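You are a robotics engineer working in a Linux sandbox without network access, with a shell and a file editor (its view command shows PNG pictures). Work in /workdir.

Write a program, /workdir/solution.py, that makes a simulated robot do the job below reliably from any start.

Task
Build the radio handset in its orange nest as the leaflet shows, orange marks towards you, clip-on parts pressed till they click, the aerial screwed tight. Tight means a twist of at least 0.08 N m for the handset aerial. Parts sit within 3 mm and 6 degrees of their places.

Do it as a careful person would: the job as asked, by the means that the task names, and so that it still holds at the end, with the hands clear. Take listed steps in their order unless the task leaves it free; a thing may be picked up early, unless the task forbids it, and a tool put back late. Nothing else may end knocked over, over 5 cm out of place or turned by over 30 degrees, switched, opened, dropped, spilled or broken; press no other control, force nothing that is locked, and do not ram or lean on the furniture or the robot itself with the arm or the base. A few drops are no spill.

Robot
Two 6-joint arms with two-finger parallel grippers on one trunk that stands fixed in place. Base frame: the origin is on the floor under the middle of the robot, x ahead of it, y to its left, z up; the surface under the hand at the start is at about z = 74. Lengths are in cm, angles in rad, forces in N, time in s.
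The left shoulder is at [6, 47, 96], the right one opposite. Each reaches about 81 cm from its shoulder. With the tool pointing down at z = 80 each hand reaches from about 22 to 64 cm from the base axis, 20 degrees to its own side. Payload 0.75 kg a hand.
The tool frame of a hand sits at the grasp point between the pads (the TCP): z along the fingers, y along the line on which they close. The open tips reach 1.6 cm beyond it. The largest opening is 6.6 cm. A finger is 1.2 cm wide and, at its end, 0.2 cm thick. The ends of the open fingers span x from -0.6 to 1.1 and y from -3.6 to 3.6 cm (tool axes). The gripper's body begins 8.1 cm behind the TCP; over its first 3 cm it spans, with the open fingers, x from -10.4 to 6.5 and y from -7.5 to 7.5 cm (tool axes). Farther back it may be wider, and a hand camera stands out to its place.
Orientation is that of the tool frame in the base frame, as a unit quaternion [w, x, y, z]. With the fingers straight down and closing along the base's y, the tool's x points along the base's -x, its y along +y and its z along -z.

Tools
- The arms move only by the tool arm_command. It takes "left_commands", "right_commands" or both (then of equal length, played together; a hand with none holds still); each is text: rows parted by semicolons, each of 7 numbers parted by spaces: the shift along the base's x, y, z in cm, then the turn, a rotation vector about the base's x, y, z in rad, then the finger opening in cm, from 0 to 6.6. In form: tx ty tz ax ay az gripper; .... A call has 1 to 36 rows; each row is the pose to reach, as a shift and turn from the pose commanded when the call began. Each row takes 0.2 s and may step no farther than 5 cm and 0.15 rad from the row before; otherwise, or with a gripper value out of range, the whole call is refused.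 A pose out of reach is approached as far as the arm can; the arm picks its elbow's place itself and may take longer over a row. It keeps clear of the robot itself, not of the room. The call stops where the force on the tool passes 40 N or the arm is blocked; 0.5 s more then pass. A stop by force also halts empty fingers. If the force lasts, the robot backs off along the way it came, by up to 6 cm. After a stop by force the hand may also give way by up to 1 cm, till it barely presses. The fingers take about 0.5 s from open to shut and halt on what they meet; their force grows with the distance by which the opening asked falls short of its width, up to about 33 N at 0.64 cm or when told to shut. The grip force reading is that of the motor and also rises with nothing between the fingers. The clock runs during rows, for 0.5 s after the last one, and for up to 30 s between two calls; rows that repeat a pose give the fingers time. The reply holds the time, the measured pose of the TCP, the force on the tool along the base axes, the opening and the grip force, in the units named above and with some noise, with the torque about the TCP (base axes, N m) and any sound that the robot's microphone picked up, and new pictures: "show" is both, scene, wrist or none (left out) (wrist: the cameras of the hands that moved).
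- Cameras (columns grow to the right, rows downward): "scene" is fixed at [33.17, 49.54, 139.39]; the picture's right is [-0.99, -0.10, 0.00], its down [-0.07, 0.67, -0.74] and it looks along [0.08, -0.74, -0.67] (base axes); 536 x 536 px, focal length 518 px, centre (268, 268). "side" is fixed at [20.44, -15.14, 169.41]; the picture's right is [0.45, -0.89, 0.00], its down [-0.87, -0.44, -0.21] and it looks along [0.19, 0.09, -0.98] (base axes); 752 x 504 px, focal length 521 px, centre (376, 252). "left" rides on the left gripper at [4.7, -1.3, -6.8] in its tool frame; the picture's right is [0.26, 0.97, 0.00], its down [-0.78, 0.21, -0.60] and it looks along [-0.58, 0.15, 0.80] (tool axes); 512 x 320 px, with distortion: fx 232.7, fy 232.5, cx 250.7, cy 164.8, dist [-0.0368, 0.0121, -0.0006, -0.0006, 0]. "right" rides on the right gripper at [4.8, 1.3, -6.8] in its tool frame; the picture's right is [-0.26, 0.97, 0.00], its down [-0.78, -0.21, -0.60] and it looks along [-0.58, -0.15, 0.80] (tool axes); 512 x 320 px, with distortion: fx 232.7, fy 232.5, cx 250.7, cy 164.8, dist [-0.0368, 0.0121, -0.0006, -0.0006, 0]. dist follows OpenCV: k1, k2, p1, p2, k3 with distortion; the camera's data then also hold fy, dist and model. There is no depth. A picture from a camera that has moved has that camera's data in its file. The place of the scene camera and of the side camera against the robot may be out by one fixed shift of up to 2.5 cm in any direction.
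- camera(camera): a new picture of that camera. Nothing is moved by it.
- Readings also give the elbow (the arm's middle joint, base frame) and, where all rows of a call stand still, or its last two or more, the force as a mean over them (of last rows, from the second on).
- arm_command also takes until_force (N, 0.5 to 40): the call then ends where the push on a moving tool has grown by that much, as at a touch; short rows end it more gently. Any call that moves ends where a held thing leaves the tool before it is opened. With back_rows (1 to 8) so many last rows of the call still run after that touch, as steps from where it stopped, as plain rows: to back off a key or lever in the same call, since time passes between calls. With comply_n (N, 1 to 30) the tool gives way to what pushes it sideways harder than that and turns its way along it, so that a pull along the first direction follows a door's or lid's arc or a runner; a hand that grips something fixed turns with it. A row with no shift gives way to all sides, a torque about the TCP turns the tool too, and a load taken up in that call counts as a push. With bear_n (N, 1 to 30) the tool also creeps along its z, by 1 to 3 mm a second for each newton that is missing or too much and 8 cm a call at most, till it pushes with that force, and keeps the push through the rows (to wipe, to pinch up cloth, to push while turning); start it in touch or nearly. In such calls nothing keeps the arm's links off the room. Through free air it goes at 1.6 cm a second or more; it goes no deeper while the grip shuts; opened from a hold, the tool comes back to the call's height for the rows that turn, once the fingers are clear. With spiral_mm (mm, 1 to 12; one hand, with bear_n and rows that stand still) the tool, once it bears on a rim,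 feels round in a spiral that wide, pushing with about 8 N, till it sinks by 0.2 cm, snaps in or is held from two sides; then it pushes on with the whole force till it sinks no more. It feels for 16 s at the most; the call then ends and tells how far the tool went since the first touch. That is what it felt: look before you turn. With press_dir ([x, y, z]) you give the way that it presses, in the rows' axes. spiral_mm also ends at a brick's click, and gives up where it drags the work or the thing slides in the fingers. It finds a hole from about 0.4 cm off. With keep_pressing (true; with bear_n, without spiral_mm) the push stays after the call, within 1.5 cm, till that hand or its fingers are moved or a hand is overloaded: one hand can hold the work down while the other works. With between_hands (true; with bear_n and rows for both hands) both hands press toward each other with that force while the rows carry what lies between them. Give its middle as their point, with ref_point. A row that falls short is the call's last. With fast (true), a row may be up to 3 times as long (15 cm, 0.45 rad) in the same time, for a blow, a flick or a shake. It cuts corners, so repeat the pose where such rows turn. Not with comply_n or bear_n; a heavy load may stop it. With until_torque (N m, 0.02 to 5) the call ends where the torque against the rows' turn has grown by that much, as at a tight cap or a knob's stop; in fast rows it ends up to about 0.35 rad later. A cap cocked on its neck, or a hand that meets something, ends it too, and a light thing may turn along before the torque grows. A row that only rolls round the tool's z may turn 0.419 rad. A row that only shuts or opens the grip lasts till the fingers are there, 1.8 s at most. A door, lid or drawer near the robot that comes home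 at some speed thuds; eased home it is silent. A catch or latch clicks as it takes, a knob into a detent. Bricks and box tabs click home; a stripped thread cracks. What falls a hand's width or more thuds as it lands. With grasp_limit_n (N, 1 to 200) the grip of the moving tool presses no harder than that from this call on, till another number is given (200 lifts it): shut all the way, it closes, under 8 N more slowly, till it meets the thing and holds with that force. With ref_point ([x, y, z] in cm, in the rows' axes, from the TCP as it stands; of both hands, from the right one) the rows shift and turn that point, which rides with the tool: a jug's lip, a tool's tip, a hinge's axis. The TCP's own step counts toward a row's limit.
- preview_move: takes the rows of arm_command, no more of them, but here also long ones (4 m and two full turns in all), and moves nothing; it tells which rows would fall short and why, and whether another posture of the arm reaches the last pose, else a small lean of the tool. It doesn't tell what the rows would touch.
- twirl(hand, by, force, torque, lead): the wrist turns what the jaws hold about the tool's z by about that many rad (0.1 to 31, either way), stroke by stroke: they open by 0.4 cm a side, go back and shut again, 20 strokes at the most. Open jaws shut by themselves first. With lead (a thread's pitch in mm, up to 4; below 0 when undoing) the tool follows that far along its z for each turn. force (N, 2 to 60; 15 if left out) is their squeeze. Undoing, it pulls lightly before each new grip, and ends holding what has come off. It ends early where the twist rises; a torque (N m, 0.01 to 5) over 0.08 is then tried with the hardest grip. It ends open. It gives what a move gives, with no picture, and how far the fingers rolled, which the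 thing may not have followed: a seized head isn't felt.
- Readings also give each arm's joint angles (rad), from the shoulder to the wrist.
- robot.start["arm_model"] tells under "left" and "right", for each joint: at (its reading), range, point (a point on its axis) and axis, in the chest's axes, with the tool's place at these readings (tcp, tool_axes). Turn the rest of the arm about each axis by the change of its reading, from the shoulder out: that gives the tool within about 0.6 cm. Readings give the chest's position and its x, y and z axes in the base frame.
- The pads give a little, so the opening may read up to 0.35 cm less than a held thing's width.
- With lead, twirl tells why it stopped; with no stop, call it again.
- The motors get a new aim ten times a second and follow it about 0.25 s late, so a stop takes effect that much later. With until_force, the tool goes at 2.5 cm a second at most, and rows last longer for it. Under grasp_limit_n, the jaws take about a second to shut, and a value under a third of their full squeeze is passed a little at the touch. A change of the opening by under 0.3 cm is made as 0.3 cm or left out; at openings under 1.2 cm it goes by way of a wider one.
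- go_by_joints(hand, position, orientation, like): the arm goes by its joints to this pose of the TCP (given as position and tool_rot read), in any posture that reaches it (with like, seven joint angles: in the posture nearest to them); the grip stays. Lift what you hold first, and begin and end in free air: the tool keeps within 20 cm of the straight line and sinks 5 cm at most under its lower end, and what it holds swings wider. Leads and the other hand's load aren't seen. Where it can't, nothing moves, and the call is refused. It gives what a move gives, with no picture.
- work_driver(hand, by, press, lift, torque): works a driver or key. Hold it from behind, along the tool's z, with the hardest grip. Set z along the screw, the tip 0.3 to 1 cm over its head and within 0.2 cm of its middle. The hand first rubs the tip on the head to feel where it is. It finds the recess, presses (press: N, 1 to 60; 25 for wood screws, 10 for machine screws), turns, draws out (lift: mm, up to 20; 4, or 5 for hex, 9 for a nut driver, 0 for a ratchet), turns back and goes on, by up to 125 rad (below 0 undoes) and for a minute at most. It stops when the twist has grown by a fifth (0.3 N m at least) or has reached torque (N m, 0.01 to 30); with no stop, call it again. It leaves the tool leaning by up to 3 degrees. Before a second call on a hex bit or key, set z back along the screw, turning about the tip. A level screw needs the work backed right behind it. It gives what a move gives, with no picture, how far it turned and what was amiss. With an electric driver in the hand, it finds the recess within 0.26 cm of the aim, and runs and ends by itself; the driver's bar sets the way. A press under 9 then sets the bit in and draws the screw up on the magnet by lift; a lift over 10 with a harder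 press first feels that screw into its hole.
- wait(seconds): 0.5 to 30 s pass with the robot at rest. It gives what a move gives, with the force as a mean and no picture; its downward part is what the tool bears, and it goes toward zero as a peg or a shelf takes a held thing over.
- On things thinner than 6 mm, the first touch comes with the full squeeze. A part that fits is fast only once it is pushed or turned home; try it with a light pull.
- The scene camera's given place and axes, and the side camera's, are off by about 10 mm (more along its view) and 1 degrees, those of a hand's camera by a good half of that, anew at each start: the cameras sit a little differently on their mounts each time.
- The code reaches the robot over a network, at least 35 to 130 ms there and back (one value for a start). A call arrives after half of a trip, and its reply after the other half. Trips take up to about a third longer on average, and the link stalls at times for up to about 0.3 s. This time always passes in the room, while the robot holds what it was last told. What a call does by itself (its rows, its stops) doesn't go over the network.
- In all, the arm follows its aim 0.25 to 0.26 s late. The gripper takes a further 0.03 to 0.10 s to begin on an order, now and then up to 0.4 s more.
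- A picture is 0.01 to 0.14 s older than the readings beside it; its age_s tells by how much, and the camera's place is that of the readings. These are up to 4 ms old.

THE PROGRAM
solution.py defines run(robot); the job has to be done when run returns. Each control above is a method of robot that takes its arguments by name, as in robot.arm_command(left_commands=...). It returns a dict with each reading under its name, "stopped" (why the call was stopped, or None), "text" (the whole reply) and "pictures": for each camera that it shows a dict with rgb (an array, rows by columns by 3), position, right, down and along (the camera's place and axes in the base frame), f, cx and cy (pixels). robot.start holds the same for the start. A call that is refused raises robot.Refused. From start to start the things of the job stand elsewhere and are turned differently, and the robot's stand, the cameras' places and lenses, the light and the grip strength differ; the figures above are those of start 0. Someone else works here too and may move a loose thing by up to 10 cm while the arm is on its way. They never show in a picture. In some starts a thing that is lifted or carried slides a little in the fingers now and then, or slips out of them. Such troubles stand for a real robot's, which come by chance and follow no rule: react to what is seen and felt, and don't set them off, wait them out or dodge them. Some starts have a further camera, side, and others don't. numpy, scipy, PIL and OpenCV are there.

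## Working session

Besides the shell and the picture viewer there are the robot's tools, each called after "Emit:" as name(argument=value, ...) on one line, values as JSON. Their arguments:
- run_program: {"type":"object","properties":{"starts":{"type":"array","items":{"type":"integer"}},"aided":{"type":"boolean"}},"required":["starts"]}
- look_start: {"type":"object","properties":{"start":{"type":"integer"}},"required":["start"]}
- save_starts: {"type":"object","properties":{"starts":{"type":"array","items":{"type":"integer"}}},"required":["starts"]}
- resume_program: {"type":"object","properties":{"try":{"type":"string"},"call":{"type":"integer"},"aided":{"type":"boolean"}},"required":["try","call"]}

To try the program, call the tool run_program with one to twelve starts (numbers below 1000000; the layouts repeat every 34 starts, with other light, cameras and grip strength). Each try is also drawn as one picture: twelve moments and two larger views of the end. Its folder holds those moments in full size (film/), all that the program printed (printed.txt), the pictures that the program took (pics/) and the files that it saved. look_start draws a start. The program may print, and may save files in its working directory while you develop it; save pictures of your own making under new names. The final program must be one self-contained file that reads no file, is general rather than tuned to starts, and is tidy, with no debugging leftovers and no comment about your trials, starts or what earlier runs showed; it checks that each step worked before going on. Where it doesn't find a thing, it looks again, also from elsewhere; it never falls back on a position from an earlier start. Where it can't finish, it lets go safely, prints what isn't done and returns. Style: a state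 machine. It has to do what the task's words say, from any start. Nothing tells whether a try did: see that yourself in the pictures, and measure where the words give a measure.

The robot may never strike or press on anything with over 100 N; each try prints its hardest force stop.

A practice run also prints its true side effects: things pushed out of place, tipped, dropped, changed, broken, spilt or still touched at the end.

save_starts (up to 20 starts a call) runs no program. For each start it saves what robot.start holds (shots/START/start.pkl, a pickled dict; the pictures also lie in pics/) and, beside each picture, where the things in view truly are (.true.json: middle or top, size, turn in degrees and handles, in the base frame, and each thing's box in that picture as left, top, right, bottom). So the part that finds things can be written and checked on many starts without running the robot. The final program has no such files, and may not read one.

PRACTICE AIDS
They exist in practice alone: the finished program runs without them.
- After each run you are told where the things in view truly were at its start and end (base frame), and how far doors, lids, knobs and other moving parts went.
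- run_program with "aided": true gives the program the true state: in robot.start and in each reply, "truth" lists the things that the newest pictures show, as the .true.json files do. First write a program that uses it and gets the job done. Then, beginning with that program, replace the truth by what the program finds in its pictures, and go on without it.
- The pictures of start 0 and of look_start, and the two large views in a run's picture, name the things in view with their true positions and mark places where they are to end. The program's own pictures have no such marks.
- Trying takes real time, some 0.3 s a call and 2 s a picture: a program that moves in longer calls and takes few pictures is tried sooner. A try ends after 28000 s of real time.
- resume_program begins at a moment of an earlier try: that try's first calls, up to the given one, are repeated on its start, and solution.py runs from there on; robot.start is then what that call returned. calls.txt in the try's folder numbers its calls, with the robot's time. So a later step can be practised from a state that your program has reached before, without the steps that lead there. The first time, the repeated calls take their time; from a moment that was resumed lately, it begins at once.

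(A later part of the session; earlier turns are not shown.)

```bash
cd /workdir; cat src/80_build.py
```

```text
# ---------------------------------------------------------------- the job


class Step(Enum):
    SURVEY = auto()
    CHOOSE = auto()
    SEARCH = auto()
    LOCATE = auto()
    PLAN = auto()
    PICK = auto()
    LAY = auto()
    INSERT = auto()
    TURN_OVER = auto()
    SCREW = auto()
    RELEASE = auto()
    PRESS = auto()
    VERIFY = auto()
    REVIEW = auto()
    RECOVER = auto()
    FINISH = auto()
    DONE = auto()


class Job:
    """The state machine. Each step is a method that gives the next step, or raises a setback."""

    MOST_SETBACKS, MOST_PICKS, MOST_SEARCHES = 40, 12, 6

    def __init__(self, robot):
        self.robot, self.worker = robot, Worker(robot)
        self.scene, self.foreman = self.worker.scene, Foreman(self.worker.scene, self.worker.hands)
        self.part = self.move = self.hand = None
        self.surveyed = self.last_move = self.home = False
        self.setbacks, self.picks, self.searches = 0, Counter(), Counter()

    def advance(self, step):
        try:
            return getattr(self, step.name.lower())()
        except (Setback, self.robot.Refused) as trouble:
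            print(f'Setback in {step.name}: {trouble}')
            self.setbacks += 1
            return Step.RECOVER if self.setbacks < self.MOST_SETBACKS else Step.FINISH

    def survey(self):
        worker = self.worker
        for hand in worker.hands.values():
            hand.arm.regain()
        views = [view for side in SIDES for view in worker.calibrate(side)]
        bench = worker.finder.region()
        worker.pick_out(worker.look_over(bench, 24, views, 12), self.scene.parts, bench)
        self.surveyed = True
        return Step.CHOOSE

    def choose(self):
        """What has to be found out before the next move. A part that is not due yet may stay lost for now."""
        loose = self.foreman.loose()
        if not loose:
            return Step.REVIEW
        for self.part in loose:
            if self.part.known and self.part.doubted:
                return Step.LOCATE
        self.part = loose[0]
        if self.picks[self.part] >= self.MOST_PICKS or not self.part.known and self.searches[self.part] >= self.MOST_SEARCHES:
            return Step.FINISH
        if not self.part.known or any(not part.known and self.searches[part] < 2 for part in loose):
            return Step.SEARCH
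        return Step.PLAN if self.part.sure else Step.LOCATE

    def search(self):
        lost = [part for part in self.foreman.loose() if not part.known]
        self.searches.update(lost)
        self.worker.search(lost, max(self.searches[part] for part in lost))
        self.worker.false_leads = [(part, place) for part, place in self.worker.false_leads if part.known]
        return Step.CHOOSE

    def locate(self):
        part = self.part
        if self.worker.inspect(part):
            self.searches[part] = 0
        else:
            print(f'The {part.name} is not where it was thought to be.')
            self.worker.false_leads.append((part, part.middle))
            self.scene.lose(part)
        return Step.CHOOSE

    def plan(self):
        self.part, (self.move, *later) = self.foreman.next_moves({part for part, count in self.picks.items() if count > 3})
        self.last_move = not later
        note('   plan', self.part.name, [(move.side, round(float(move.cost), 1), round(float(np.degrees(np.arcsin(move.drop[2, 0]))))) for move in (self.move, *later)])
        return Step.PICK if self.part.sure else Step.LOCATE

    def pick(self):
        self.picks[self.part] += 1
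        self.hand = self.worker.use(self.move.side)
        if not self.worker.take(self.hand, self.part, self.move):
            return Step.CHOOSE
        if self.part.caught:
            return Step.SCREW
        self.worker.lift(self.hand)
        return Step.INSERT if self.last_move else Step.LAY

    def lay(self):
        self.worker.put_down(self.hand, self.move)
        return Step.CHOOSE

    def insert(self):
        self.home = False
        try:
            self.worker.seek(self.hand, self.move)
        except Setback:
            if not (self.hand.holding and self.hand.arm.clicked):
                raise
        self.home = self.part.joint == 'loose' or self.hand.arm.clicked
        if self.part.name == 'crystal' and not self.home:
            return Step.TURN_OVER
        return Step.SCREW if self.part.joint == 'thread' else Step.RELEASE

    def turn_over(self):
        self.worker.turn_over(self.hand, self.move.grasp)
        return Step.CHOOSE

    def screw(self):
        self.worker.screw(self.hand)
        self.home = True
        return Step.RELEASE

    def release(self):
        self.worker.leave(self.hand)
        return Step.VERIFY if self.home else Step.PRESS

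    def press(self):
        try:
            self.worker.push(self.hand, self.part)
        except Setback:
            if not self.hand.arm.clicked:
                raise
            self.worker.come_free(self.hand, self.move)
        self.home = self.hand.arm.clicked
        return Step.VERIFY

    def verify(self):
        """A click shows that a clip is home; any other part has to be seen at its seat."""
        part = self.part
        part.fitted = self.home and (part.joint == 'clip' or self.worker.sits(part))
        if not part.fitted:
            part.sure = False
            raise Setback(f'the {part.name} is not home')
        print(f'The {part.name} is fitted.')
        return Step.CHOOSE

    def review(self):
        missing = self.worker.missing_from_handset()
        for part in missing:
            print(f'The {part.name} is no longer at its seat.')
            self.scene.lose(part)
        return Step.CHOOSE if missing else Step.FINISH

    def recover(self):
        for hand in self.worker.hands.values():
            self.worker.come_free(hand, self.move)
        return Step.CHOOSE if self.surveyed else Step.SURVEY

    def finish(self):
        for side, hand in self.worker.hands.items():
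            for action in (lambda: self.worker.come_free(hand, self.move), lambda: self.worker.set_down(hand), lambda: self.worker.park(side)):
                with suppress(Setback, self.robot.Refused):
                    action()
        undone = [part.name for part in self.foreman.loose()]
        print('Not fitted: ' + ', '.join(undone) + '.' if undone else 'The handset is built.')
        return Step.DONE


def run(robot):
    job, step = Job(robot), Step.SURVEY
    while step is not Step.DONE:
        step = job.advance(step)
```

```bash
cd /workdir; cat src/40_arm.py src/55_motion.py
```

```text
# ---------------------------------------------------------------- the arms

SIDES = {'left': 1, 'right': -1}
UPPER_ARM, FOREARM, HAND = np.array([5.955, 0, 30.0]), 30.0, 19.97
CRANK = np.arctan2(UPPER_ARM[0], UPPER_ARM[2])
LOWEST = np.array([-2.9, -1.7, CRANK + 0.27, -2.9, 0.25, -2.93])
HIGHEST = np.array([2.9, 1.15, 2.9, 2.9, 2.08, 2.93])
DOWN = np.diag([-1.0, 1.0, -1.0])
WIDEST = 6.6

# The joints are springs (N m per rad) that sag under the arm's weight and stick within a band (rad).
STIFFNESS = np.array([90.0, 225.0, 215.0, 48.0, 78.0, 20.0])
SAG_BY_TOOL = np.array([0, 0.15, 0.10, 0.35, 0.35, 0]) * 1e-3
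SAG_BY_WRIST = np.array([0, 0.26, 0.23, 0, 0, 0]) * 1e-3
BAND = np.array([4.3, 2.5, 8.0, 1.5, 1.5, 3.5]) * 1e-3
BAND_BY_SAG = np.array([0, 0.5, 0, 0, 0, 0])


class Setback(Exception):
    """A step did not work out; the message says how."""


def strain(joints):
    """What speaks against postures; without bound where they cannot be taken."""
    room = np.minimum(joints - LOWEST, HIGHEST - joints)
    cost = (np.maximum(0, 1 - room / [0.2, 0.2, 0.25, 0.3, 0.25, 0.25]) ** 2) @ [1, 1, 4, 2, 3, 1] + 0.15 * joints[..., 3] ** 2
    return np.where((room > 0).all(axis=-1), cost, np.inf)


def spins(axis, angles):
    """Rotations about the y (1) or z (2) axis."""
    out = np.zeros(np.shape(angles) + (3, 3))
    a, b = (axis + 1) % 3, (axis + 2) % 3
    out[..., axis, axis] = 1
    out[..., a, a] = out[..., b, b] = np.cos(angles)
    out[..., b, a] = np.sin(angles)
    out[..., a, b] = -out[..., b, a]
    return out


class Linkage:
    """The geometry of one arm: waist, shoulder, elbow, forearm roll, wrist pitch, wrist roll."""

    def __init__(self, side, chest):
        self.shoulder = np.asarray(chest, float) + [6.0, 47.0 * SIDES[side], 0]
        self.signs = np.where([1, 0, 0, 1, 0, 1], -SIDES[side], 1)

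    def chain(self, joints):
        """The tool's pose, and a point on and the direction of each joint's axis."""
        rotation, place, points, axes = np.eye(3), self.shoulder + 0 * joints[..., :3], [], []
        links = (0 * Z, UPPER_ARM, 0 * Z, FOREARM * Z, 0 * Z, HAND * Z)
        for axis, sign, angle, link in zip((2, 1, 1, 2, 1, 2), self.signs, np.transpose(joints), links):
            rotation = rotation @ spins(axis, sign * angle)
            points.append(place)
            axes.append(sign * rotation[..., axis])
            place = place + rotation @ link
        return frame(rotation, place), np.array(points), np.array(axes)

    def tool(self, joints):
        return self.chain(joints)[0]

    def jacobian(self, joints, point=None):
        """How the tool turns, and how a point on it shifts, for each joint (base axes)."""
        tool, points, axes = self.chain(joints)
        return np.c_[axes, np.cross(axes, (tool[:3, 3] if point is None else point) - points)].T

    def solve(self, poses):
        """Joint angles for one tool pose or many; out of reach, the elbow comes out straight."""
        wrist = poses[..., :3, 3] - HAND * poses[..., :3, 2] - self.shoulder
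        upper = np.linalg.norm(UPPER_ARM)
        bend = np.arccos(np.clip(((wrist ** 2).sum(axis=-1) - upper ** 2 - FOREARM ** 2) / (2 * upper * FOREARM), -1, 1))
        waist = np.arctan2(wrist[..., 1], wrist[..., 0])
        lean = (np.arctan2(np.hypot(wrist[..., 0], wrist[..., 1]), wrist[..., 2])
                - np.arctan2(FOREARM * np.sin(bend), upper + FOREARM * np.cos(bend)))
        rest = np.swapaxes(spins(2, waist) @ spins(1, lean + bend), -1, -2) @ poses[..., :3, :3]
        return self.signs * np.stack([waist, lean - CRANK, bend + CRANK, np.arctan2(rest[..., 1, 2], rest[..., 0, 2]),
                                      np.arccos(np.clip(rest[..., 2, 2], -1, 1)),
                                      np.arctan2(rest[..., 2, 1], -rest[..., 2, 0])], -1)

    def sag(self, joints):
        tool, points, axes = self.chain(joints)
        return (SAG_BY_TOOL * np.cross(tool[:3, 3] - points, axes)[:, 2]
                + SAG_BY_WRIST * np.cross(points[4] - points, axes)[:, 2])


class Arm:
    """Moves one arm in the joint angles that its motors read, making up for sag and friction."""

    def __init__(self, robot, side):
        self.robot, self.side = robot, side
        self.linkage = Linkage(side, robot.start['chest position'])
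        self.bias, self.lean = np.zeros(6), np.zeros(6)
        self.aim, self.opening = None, WIDEST
        self.clicked, self.lost = False, True
        self.read(robot.start)

    def read(self, reply):
        self.reply = reply
        joints = np.delete(reply[self.side + '_joint angles'], 2)
        missing = reply[self.side + '_position'] - self.linkage.tool(joints)[:3, 3]
        self.joints = joints + np.linalg.pinv(self.linkage.jacobian(joints)[3:]) @ missing
        self.width = reply[self.side + '_width']
        self.force = np.array(reply.get(self.side + '_mean force', reply[self.side + '_wrist_force']), float)
        self.clicked |= any(word in str(reply.get('heard')) for word in ('snap', 'click'))

    def regain(self):
        """Makes the commanded pose known again; for free air only."""
        aim = np.clip(self.joints - self.linkage.sag(self.joints), LOWEST - 0.1, HIGHEST + 0.1)
        pose = self.linkage.tool(aim)
        self.aim, self.bias, self.lean = aim, np.zeros(6), np.zeros(6)
        with suppress(self.robot.Refused):
            self.read(self.robot.go_by_joints(hand=self.side, position=pose[:3, 3].tolist(), like=np.insert(aim, 2, 0).tolist(),
                                              orientation=np.roll(Rotation.from_matrix(pose[:3, :3]).as_quat(), 1).tolist()))
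            self.lost = False

    def aim_for(self, joints, lean):
        sag = self.linkage.sag(joints)
        return joints - sag - self.bias + lean * (BAND + BAND_BY_SAG * np.abs(sag))

    def send(self, aims, openings=None, **options):
        """Commands these joint angles, a row each, or more rows where the step is too long for one."""
        rows, before = [], self.aim
        for aim, opening in zip(aims, np.broadcast_to(self.opening if openings is None else openings, len(aims))):
            step = np.linalg.norm(gap(self.linkage.tool(before), self.linkage.tool(aim)).reshape(2, 3), axis=1)
            count = int(max(step / [0.145, 4.8])) + 1
            rows += [(before + (aim - before) * k / count, opening) for k in range(1, count + 1)]
            before = aim
        while rows:
            now, rows = rows[:36], rows[36:]
            origin = self.linkage.tool(self.aim)
            poses = [self.linkage.tool(aim) for aim, _ in now]
            text = ';'.join(' '.join(f'{number:.5f}' for number in (*(pose - origin)[:3, 3],
                                                                    *rotvec(pose[:3, :3] @ origin[:3, :3].T), opening))
                            for pose, (_, opening) in zip(poses, now))
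            self.read(self.robot.arm_command(**{self.side + '_commands': text}, **({} if rows else options)))
            self.aim, self.opening = now[-1]
            if self.reply['stopped']:
                self.aim, self.lost = self.aim_for(self.joints, 0), True
                if 'until_torque' in options and 'torque' in self.reply['stopped']:
                    return
                raise Setback(f'the {self.side} arm was stopped: {self.reply["stopped"]}')

    def follow(self, path, openings=None, **options):
        """Goes through these joint angles, leaning on each joint the way that it has to go."""
        aims, before = [], self.joints
        for joints in path:
            self.lean = np.clip(self.lean + (joints - before) / 0.001, -1, 1)
            aims.append(self.aim_for(joints, self.lean))
            before = joints
        self.send(aims, openings, **options)

    def give(self, joints, force, point=None, torque=(0, 0, 0)):
        """By how much the joints yield when the tool pushes with this force at a point."""
        return self.linkage.jacobian(joints, point).T @ np.r_[torque, np.asarray(force) / 100] / STIFFNESS
# ---------------------------------------------------------------- moving a hand


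class HandView(View):
    """A picture from a hand's camera."""

    def __init__(self, picture, hand, width):
        super().__init__(picture)
        self.hand, self.joints, self.width = hand, hand.arm.joints, width
        block_fingers(self, hand.calibration.mount, self.width)

    @property
    def pose(self):
        return self.hand.calibration.tool(self.joints) @ self.hand.calibration.mount

    def sees(self, body):
        """The body's pose in the camera's axes, as far as it is known."""
        return inverse(self.pose) @ body.pose


def line(start, goal, count):
    step = np.r_[rotvec(goal[:3, :3] @ start[:3, :3].T), (goal - start)[:3, 3]]
    return [frame(turn(k * step[:3]) @ start[:3, :3], start[:3, 3] + k * step[3:]) for k in np.linspace(0, 1, count)]


class Hand:
    """An arm with its gripper and camera, moved in true poses."""

    FAST, SLOW, TURN = 4.2, 0.5, 0.135

    def __init__(self, robot, side, belief):
        self.robot, self.side, self.belief = robot, side, belief
        self.arm = Arm(robot, side)
        view = View(robot.start['pictures'][side])
        mount, _ = find_mount(view, inverse(self.arm.linkage.tool(self.arm.joints)) @ view.told, self.arm.width)
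        self.calibration = Calibration(self.arm.linkage, mount)
        belief.reset(self.calibration, np.diag(Calibration.SPREADS ** 2))
        self.load, self.held_width, self.trunk = None, 0.0, 17.6
        self.parking = frame(turn(-0.6 * SIDES[side] * Z) @ DOWN, (30, 43 * SIDES[side], 101))

    @property
    def pose(self):
        return self.calibration.tool(self.arm.joints)

    def joints_for(self, tool):
        return np.clip(self.calibration.joints_for(tool), LOWEST - 0.05, HIGHEST + 0.05)

    def postures(self, tools, stiffness=2):
        """The readings at many tool poses and what speaks against each; stiffness weighs a stretched elbow."""
        joints = self.calibration.joints_for(tools, self.arm.joints)
        cost = strain(joints) + stiffness * np.maximum(0, 1.15 - joints[:, 2]) ** 2
        near = np.isfinite(cost) & (tools[:, 0, 3] < self.trunk + 20)
        cost[near] += np.where(self.meets_trunk(joints[near]), np.inf, 0)
        return joints, cost

    def meets_trunk(self, joints):
        corners = placed(self.arm.linkage.tool(joints), CORNERS)
        return ((corners[..., 0] < self.trunk) & (corners[..., 2] < 87.5)).any(axis=1)

    def joints_along(self, tools):
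        path = np.unwrap([self.calibration.joints_for(tool) for tool in tools], axis=0)
        return np.clip(path, LOWEST - 0.05, HIGHEST + 0.05)

    def run(self, path, stride, opening=None, look=False):
        """Goes along a dense path of joint angles, easing in and out, at most stride a row."""
        tools = [self.arm.linkage.tool(joints) for joints in path]
        steps = np.array([gap(a, b) for a, b in zip(tools, tools[1:])]).reshape(-1, 2, 3)
        lengths = np.maximum((np.linalg.norm(steps, axis=2) / [self.TURN, stride]).max(axis=1),
                             np.abs(np.diff(path, axis=0)).max(axis=1) / 0.16)
        marks = np.r_[0, np.cumsum(lengths)]
        speeds, ramp = np.ones(1), 1.5 + stride / 2
        while speeds.sum() < marks[-1] or speeds.max() * ramp > len(speeds) + 1:
            counts = np.arange(1, len(speeds) + 2)
            speeds = np.minimum(1, np.minimum(counts, counts[::-1]) / ramp)
        places = np.cumsum(speeds) * marks[-1] / speeds.sum()
        rows = np.array([np.interp(places, marks, angles) for angles in np.transpose(path)]).T
        if look:
            self.arm.follow([*rows, rows[-1]], opening, show='wrist')
        else:
            self.arm.follow(rows, opening)
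        if self.load and not self.holding:
            raise Setback(f'the {self.load.name} has left the fingers')
        return self.view(self.arm.reply) if look else None

    @property
    def holding(self):
        return self.load is not None and self.arm.width > max(0.5 * self.held_width, self.held_width - 0.9)

    def view(self, reply):
        self.belief.drift(self.calibration, self.arm.joints)
        return HandView(reply['pictures'][self.side], self, self.arm.width)

    def swing(self, joints, look=False):
        """Goes straight by the joints; for free air only."""
        self.arm.bias /= 2
        return self.run(np.linspace(self.arm.joints, joints, 20), self.FAST, look=look)

    def glide(self, goal, stride=2.0, opening=None, look=False):
        """Goes in a straight line."""
        return self.run(self.joints_along(line(self.pose, goal, 8)), stride, opening, look)

    def points(self, opening=None):
        """Points on the gripper and its load, in the tool's axes."""
        groups = list(gripper_points(*np.sort([self.arm.width, opening or self.arm.width]).round(1)))
        return np.vstack(groups + ([apply(self.load.local, self.load.shape.table[::5, :3])] if self.load else []))

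    def travel(self, goal, relief, opening=None, look=False):
        """Goes up, over all things and down to the goal."""
        start, points = self.pose, self.points(opening)
        for rise in (0, 1.5, 3, 5, 7, 9, 12, 15):
            top = max(start[2, 3], goal[2, 3]) + rise
            up, down = (self.joints_along(line(pose, raised(pose, top - pose[2, 3]), 6)) for pose in (start, goal))
            over = np.linspace(up[-1], down[-1], 30)
            tools = np.array([self.calibration.tool(joints) for joints in over])
            if relief.headroom(tools, points, 1.5).min() > 1.5 and not self.meets_trunk(over[1:-1]).any():
                break
        self.arm.bias /= 2
        return self.run(np.vstack([up, over, down[::-1]]), self.FAST, opening, look)

    def miss(self, goal, point=(PAD_X, 0, TIP)):
        """How far a point of the tool is from where the goal wants it."""
        return apply(self.pose, point) - apply(goal, point)

    def learn(self, goal):
        """Makes up, from now on, for some of what the arm has missed a goal in free air by."""
        self.arm.bias = self.arm.bias + 0.4 * (self.arm.joints - self.joints_for(goal))

    def settle(self, goal, tolerance, point=(PAD_X, 0, TIP), tries=5):
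        for _ in range(tries):
            miss = self.miss(goal, point)
            if np.linalg.norm(miss * [1, 1, 0.5]) < tolerance:
                break
            self.arm.follow([self.joints_for(goal)])
            self.learn(goal)

    def land(self, goal, height):
        """Comes straight down on the goal from this height over it."""
        above = raised(goal, height)
        lift = raised(self.pose, above[2, 3] - self.pose[2, 3])
        way = [lift] * 2 if lift[2, 3] > self.pose[2, 3] + 0.3 else []
        way += [above] * 2 + [raised(goal, height * share) for share in (0.6, 0.3, 0.1, 0)]
        self.arm.follow(self.joints_along(way))

    def press(self, goal, point, force):
        """Pushes a point of the tool down, at the height where it is, with about this force."""
        joints = self.joints_for(raised(goal, self.miss(goal, point)[2]))
        aim = self.arm.aim_for(joints, 0) + self.arm.give(joints, -force * Z, apply(self.arm.linkage.tool(joints), point))
        self.arm.send([self.arm.aim + (aim - self.arm.aim) * share for share in (0.5, 1, 1)])

    def orbit(self, pose, axis, start, end, push=0.0):
        """The aims that take the tool round an upright axis, from one turn of the pose to another, pushing down."""
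        angles = np.linspace(start, end, int(abs(end - start) / 0.13) + 2)
        path = self.joints_along([spun(pose, angle, axis) for angle in angles])
        return [self.arm.aim_for(joints, 0.6 * np.clip((joints - before) / 0.002, -1, 1)) + self.arm.give(joints, -push * Z)
                for before, joints in zip(path, path[1:])]

    def blank(self, width):
        """A view that only tells what the fingers hide when they are so far apart."""
        return HandView(self.robot.start['pictures'][self.side], self, width)

    def grip(self, opening, squeeze=FULL_SQUEEZE):
        self.arm.send([self.arm.aim], opening, grasp_limit_n=squeeze)

    def aimed(self, eyes, targets, azimuths):
        """The tool poses from which the camera sees the targets just beyond the fingertips, with these azimuths upwards."""
        along = unit(np.subtract(targets, eyes))
        right = unit(np.cross(along, spins(2, azimuths)[..., 0]))
        return frame(np.stack([right, np.cross(along, right), along], -1) @ turn(-0.2 * X), eyes) @ inverse(self.calibration.mount)

    def viewpoints(self, targets, distance, relief):
        """Tool poses that can be taken to see one of the targets from this far, and what speaks against each."""
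        compass = np.arange(8) * np.pi / 4
        ways = [Z] + [unit(Z + lean * turn(bearing * Z) @ X) for lean in (0.35, 0.85) for bearing in compass]
        targets, ways, azimuths = map(np.array, zip(*product(targets, ways, compass)))
        tools = self.aimed(targets + distance * ways, targets, azimuths)
        joints, costs = self.postures(tools, 1)
        keep = (costs < 4) & (tools[:, 2, 2] < -0.5)
        keep[keep] = relief.headroom(tools[keep], np.vstack(gripper_points(WIDEST, WIDEST))[::2], 2.0) > 2.0
        return tools[keep], costs[keep] + 0.25 * np.abs(joints[keep] - self.arm.joints).max(axis=1)
```

```bash
cd /workdir; cat src/50_plan.py src/75_order.py
```

```text
# ---------------------------------------------------------------- planning grasps

PLAY, SEAT_PLAY, STANDOFF = 0.5, 0.3, 3.8
SKEWS = np.radians([0, -12, 12, -25, 25])
# For fingertips, fingers and body: the margin kept sideways, and the least and an ample height over things.
CLEARANCES = ((0.06, 0.1, 0.3), (0.35, 0.3, 1.0), (0.9, 0.6, 4.0))


@dataclass
class Grasp:
    """The tool's pose in a part's axes, the width between the pads, and what speaks against it."""
    pose: np.ndarray
    width: float
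    hold: Hold
    cost: float


@cache
def grasps_of(part):
    """Ways to hold a part; most of those that its symmetry makes of them are left out."""
    grasps = []
    for hold in part.holds:
        spans, found = np.array(hold.spans), []
        width, middle = np.ptp(spans[hold.axis]), spans.mean(axis=1)
        spans[hold.axis] = middle[hold.axis]
        face = lattice(*spans, 0.1)
        area = np.prod(np.delete(np.ptp(spans, axis=1), hold.axis)) / len(face)
        for side, angle, point, depth in product((1, -1) if part.symmetry == 1 else (1,), np.radians(np.arange(0, 360, 7.5)),
                                                 hold.points, (-0.2, 0.0, 0.2, 0.45, 0.8)):
            across = side * np.eye(3)[hold.axis]
            forward = turn(angle * across) @ np.eye(3)[hold.axis - 1]
            rotation = np.c_[np.cross(across, forward), across, forward]
            pose = frame(rotation, point - rotation @ [PAD_X, 0, TIP - depth])
            x, _, z = apply(inverse(pose), face).T
            covered = area * ((z < TIP) & (z > 0) & (np.abs(x - PAD_X) < 0.5 + 0.25 * (TIP - z))).sum()
            if covered > 0.22:
                cost = hold.cost + 0.5 / covered + 0.12 * (point[0] - part.shape.centre[0]) ** 2
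                found += [Grasp(spun(pose, yaw, middle), width, hold, cost) for yaw in hold.yaws]
        gripper = placed(np.array([grasp.pose for grasp in found]), np.vstack(gripper_points(width + 0.1, width + 2 * PLAY)))
        grasps += [grasp for grasp, touches in zip(found, part.shape.holds(gripper, grow=0.02).any(axis=1)) if not touches]
    return grasps


class Relief:
    """How high things stand over the table. Round the bench, leaflets and other kits are taken to rise, except where a part lies."""

    CELL, CORNER, CELLS = 0.125, np.array([12.0, -62.0]), np.array([640, 992])

    def __init__(self, nest, things, clearings):
        self.nest, self.level = nest, nest[2]
        self.xs, self.ys = ((self.CORNER[k] + self.CELL * np.arange(self.CELLS[k])).astype(np.float32) for k in (0, 1))
        x, y = self.xs[:, None] - np.float32(nest[0]), self.ys - np.float32(nest[1])
        ground = np.maximum(np.clip(2 * (x - 15), 0, 27), np.clip(np.abs(y) - 34.5, 0, 9))
        for place, radius in clearings:
            if place[0] + radius > nest[0] + 15 or abs(place[1] - nest[1]) + radius > 34.5:
                away = np.hypot(self.xs[:, None] - np.float32(place[0]), self.ys - np.float32(place[1]))
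                ground = np.minimum(ground, 2 * np.maximum(0, away - np.float32(radius)))
        self.heights, self.grown = ground + np.float32(self.level), {}
        for shape, pose in things:
            for corners in shape.corners:
                corners = apply(pose, corners)
                cells = self.cells(corners)
                low, high = cells.min(axis=0), cells.max(axis=0) + 1
                window = self.heights[low[0]:high[0], low[1]:high[1]]
                outline = cv2.convexHull((cells - low)[:, ::-1].astype(np.int32))
                np.maximum(window, cv2.fillConvexPoly(np.zeros_like(window), outline, float(corners[:, 2].max())), out=window)

    def cells(self, points):
        return np.clip(((points[..., :2] - self.CORNER) / self.CELL).astype(int), 0, self.CELLS - 1)

    def height(self, points, margin):
        """How high the highest thing within the margin of each point stands."""
        if margin not in self.grown:
            size = 2 * int(np.ceil(margin / self.CELL)) + 1
            self.grown[margin] = cv2.dilate(self.heights, cv2.getStructuringElement(cv2.MORPH_ELLIPSE, (size, size)))
        cells = self.cells(points)
        return self.grown[margin][cells[..., 0], cells[..., 1]]

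    def headroom(self, poses, points, margin):
        """For each pose, the least height of the points over all that lies within the margin of them."""
        points = placed(poses, points)
        return (points[..., 2] - self.height(points, margin)).min(axis=1)

    def crowding(self, tools, width, opening, slack=1.0, standoff=0.0):
        """What speaks against tool poses for want of room, also so far before them; without bound where there is none."""
        cost = np.zeros(len(tools))
        for points, (margin, least, ample) in zip(gripper_points(round(width, 1), round(opening, 1)), CLEARANCES):
            left = np.isfinite(cost)
            room = self.headroom(tools[left], points, margin * slack)
            if ample > 1 and standoff:
                room = np.minimum(room, self.headroom(tools[left] @ shift(z=-standoff), points, margin * slack))
            cost[left] += np.where(room > least * slack, 3 * np.maximum(0, 1 - room / ample) ** 2, np.inf)
        return cost

    @cached_property
    def space(self):
        """How far each place on the bench is from its edge and from the nearest thing."""
        free = (self.heights < self.level + 0.1) & (self.xs[:, None] > self.nest[0] - 20.5) & (self.ys > self.nest[1] - 28)
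        return self.CELL * cv2.distanceTransform(free.astype(np.uint8), cv2.DIST_L2, 5)


@dataclass
class Rating:
    """For a part at a pose, and for each hand and grasp: the cost of holding it so, the tool's pose and its opening."""
    pose: np.ndarray
    costs: np.ndarray
    tools: np.ndarray
    openings: np.ndarray


@dataclass
class Move:
    """One hand takes a part up with the tool at reach (the part's axes), and to the target with the tool at drop."""
    side: str
    grasp: Grasp
    reach: np.ndarray
    opening: float
    target: np.ndarray
    drop: np.ndarray
    cost: float


class Planner:
    """Finds the cheapest chain of grasps that takes a part to its seat, by way of free places on the table if need be."""

    REGRASP, HOMES = 7.0, (0, 16, -16)

    def __init__(self, part, hands, slack=1.0, grasps=None):
        self.part, self.hands, self.slack, self.grasps = part, hands, slack, grasps or grasps_of(part)
        self.poses = np.array([grasp.pose for grasp in self.grasps])
        self.widths = np.array([grasp.width for grasp in self.grasps])
        self.costs = np.array([grasp.cost for grasp in self.grasps])
        self.firm = np.array([grasp.hold.firm for grasp in self.grasps])

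    def rate(self, pose, relief, seat=False, skews=(0.0,)):
        """With skews, the fingers may also meet the part askew and turn it as they close."""
        turns = self.part.turns()
        tools = (pose @ turns)[:, None] @ self.poses
        pads = tools[..., :3, :3] @ [PAD_X, 0, TIP - 0.5] + tools[..., :3, 3]
        tools = np.concatenate([frame(turn(skew * Z)) @ tools for skew in skews])
        tools[..., :3, 3] = np.tile(pads, (len(skews), 1, 1)) - tools[..., :3, :3] @ [PAD_X, 0, TIP - 0.5]
        skew = np.abs(np.repeat(skews, len(turns)))[:, None] + 0 * self.widths
        spans = self.widths / np.cos(skew) + 1.6 * np.tan(skew)
        possible = (np.abs(tools[..., 2, 1]) < 0.15) & (tools[..., 2, 2] < -0.5) & (spans < WIDEST - 0.6)
        possible &= self.firm | (not seat)
        openings = np.minimum(spans + 2 * (SEAT_PLAY if seat else PLAY * (0.5 + 0.5 * self.slack)), WIDEST)
        these = tools[possible]
        tilt = np.arcsin(these[:, 2, 0])
        cost = np.array([hand.postures(these, 6 if seat else 2)[1] for hand in self.hands])
        cost += np.where(tilt < 0, 4.0 if seat else 2.5, 2.0) * tilt ** 2 + 12 * skew[possible]
        sizes = np.c_[np.broadcast_to(self.widths, possible.shape)[possible], openings[possible]]
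        for size in np.unique(sizes, axis=0):
            left = (sizes == size).all(axis=1) & np.isfinite(cost).any(axis=0)
            cost[:, left] += relief.crowding(these[left], *size, self.slack, 0 if seat else STANDOFF)
        costs = np.full((len(cost), *possible.shape), np.inf)
        costs[:, possible] = cost
        if seat and self.part.joint == 'thread':
            costs = sum(np.minimum(np.roll(costs, k, axis=1), np.inf if abs(k) < 2 else 15) for k in range(-3, 4)) / 7
        best = costs.argmin(axis=1), np.arange(len(self.grasps))
        return Rating(pose, costs.min(axis=1), tools[best], openings[best])

    def ease(self, pose, relief):
        """The least cost of taking the part up from this pose."""
        return (self.rate(pose, relief, skews=SKEWS).costs + self.costs).min()

    def stops(self, relief):
        """Ratings of the poses in which the part could be laid down."""
        part, poses = self.part, []
        radius = np.linalg.norm(part.shape.hull - part.shape.centre, axis=1).max()
        x = max(relief.nest[0] - 13, 31)
        for y in self.HOMES:
            cost = (np.hypot(relief.xs[:, None] - x, relief.ys - y) + 4 * np.maximum(0, radius + 3 - relief.space)
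                    + 10 * np.maximum(0, 29 + radius / 2 - relief.xs[:, None]))
            row, column = np.unravel_index(cost.argmin(), cost.shape)
            place = np.array([relief.xs[row], relief.ys[column], relief.level])
            for rest in part.rests[:2]:
                for yaw in np.radians(range(0, 360 // part.symmetry if abs(rest[2, 2]) > 0.9 else 360, 15)):
                    pose = part.resting(turn(yaw * Z) @ rest, place)
                    if relief.space[tuple(relief.cells(apply(pose, part.shape.table[::8, :3])).T)].min() > 1.0:
                        poses.append(pose)
        return [self.rate(pose, relief) for pose in poses]

    def link(self, source, target):
        costs = source.costs + target.costs + self.costs
        hand, index = best = np.unravel_index(costs.argmin(), costs.shape)
        return Move(self.hands[hand].side, self.grasps[index], inverse(source.pose) @ source.tools[best], source.openings[best],
                    target.pose, target.tools[best], costs[best])

    def chain(self, source, relief, seat, later=None):
        """The moves, or none where there is no way; given a later relief, the part is to wait on the table till then."""
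        last = self.rate(seat, later or relief, seat=True)
        chains = [] if later else [[self.link(self.rate(source, relief), last)]]
        if chains and chains[0][0].cost < self.REGRASP + 4:
            return chains[0]
        first = self.rate(source, relief, skews=SKEWS)
        if not np.isfinite(first.costs.min() + last.costs.min()):
            return []
        stops = self.stops(relief)
        heads, tails = [self.link(first, stop) for stop in stops], [self.link(stop, last) for stop in stops]
        chains += zip(heads, tails)
        if min(map(self.price, chains), default=np.inf) > 2 * self.REGRASP + 8:
            cheapest = [np.argsort([move.cost for move in moves])[:40] for moves in (heads, tails)]
            chains += [(heads[a], self.link(stops[a], stops[b]), tails[b]) for a, b in product(*cheapest)]
        best = min(chains, key=self.price, default=[])
        return list(best) if np.isfinite(self.price(best)) else []

    def price(self, chain):
        return sum(move.cost for move in chain) + self.REGRASP * (len(chain) - 1) if chain else np.inf
# ---------------------------------------------------------------- what to move next


class Foreman:
    """Chooses the next move: that of the part that is due, unless another has to be shifted first."""

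    def __init__(self, scene, hands):
        self.scene, self.hands = scene, list(hands.values())
        self.outlooks = {}

    def loose(self):
        return [part for part in self.scene.parts if not part.fitted]

    def relief_for(self, part):
        """How things will stand when the part is due, but for the loose ones."""
        index = self.scene.parts.index(part)
        return self.scene.relief(without=self.scene.parts[index:], fitted=self.scene.parts[:index])

    def aside(self, part, slack):
        """The moves by way of a free place on the table."""
        scene = self.scene
        return Planner(part, self.hands, slack).chain(part.pose, scene.relief(without=[part]), scene.seat_of(part), self.relief_for(part))

    def gets_shut_in(self, part):
        """Whether the part can be taken up now, but hardly once the handset has grown."""
        if np.linalg.norm(part.middle - self.scene.nest.middle) > 20:
            return False
        planner, (place, later) = Planner(part, self.hands), self.outlooks.get(part, (np.zeros(3), 0))
        if np.linalg.norm(place - part.middle) > 0.7:
            _, later = self.outlooks[part] = part.middle, planner.ease(part.pose, self.relief_for(part))
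        return later > 12 and planner.ease(part.pose, self.scene.relief(without=[part])) < min(later - 6, 20)

    def in_the_way(self, part, slack):
        """The loose parts that make it hard to take this one up or to fit it, the worst first."""
        planner, seat = Planner(part, self.hands, slack), self.scene.seat_of(part)

        def hardship(*gone):
            relief = self.scene.relief(without=[part, *gone])
            return min(planner.ease(part.pose, relief), 50) + min(planner.rate(seat, relief, seat=True).costs.min(), 50)

        def distance(other):
            return min(np.linalg.norm(apply(other.pose, other.shape.table[::8, :3]) - place, axis=1).min() for place in (part.middle, seat[:3, 3]))

        near = sorted((other for other in self.loose() if other is not part and other.known and distance(other) < 13), key=distance)
        now, best = hardship(), hardship(*near)
        if best > now - planner.REGRASP:
            return []
        return sorted(near, key=lambda other: min(hardship(other), now - 1) + 0.01 * distance(other) - 0.5 * (hardship(*(set(near) - {other})) > best + 1))

    def next_moves(self, spared=()):
        """A part, and the moves that take it to its seat; the spared parts are not shifted before they are due."""
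        due, *later = self.loose()
        scene = self.scene
        if due.caught:
            planner = Planner(due, self.hands, 0.5)
            seat = planner.rate(due.pose, scene.relief(without=[due]), seat=True)
            return due, [planner.link(seat, seat)]
        for part in later:
            if part.known and part not in spared and self.gets_shut_in(part) and (chain := self.aside(part, 1.0)):
                return part, chain
        for slack in (1.0, 0.3):
            planner = Planner(due, self.hands, slack)
            chain = planner.chain(due.pose, scene.relief(without=[due]), scene.seat_of(due))
            if planner.price(chain) > 16 + planner.REGRASP * len(chain) - 7:
                for other in self.in_the_way(due, slack)[:3]:
                    if other not in spared and (moves := self.aside(other, slack)):
                        return other, moves
            if chain:
                return due, chain
        raise Setback(f'there is no way to take the {due.name} to its seat')
```

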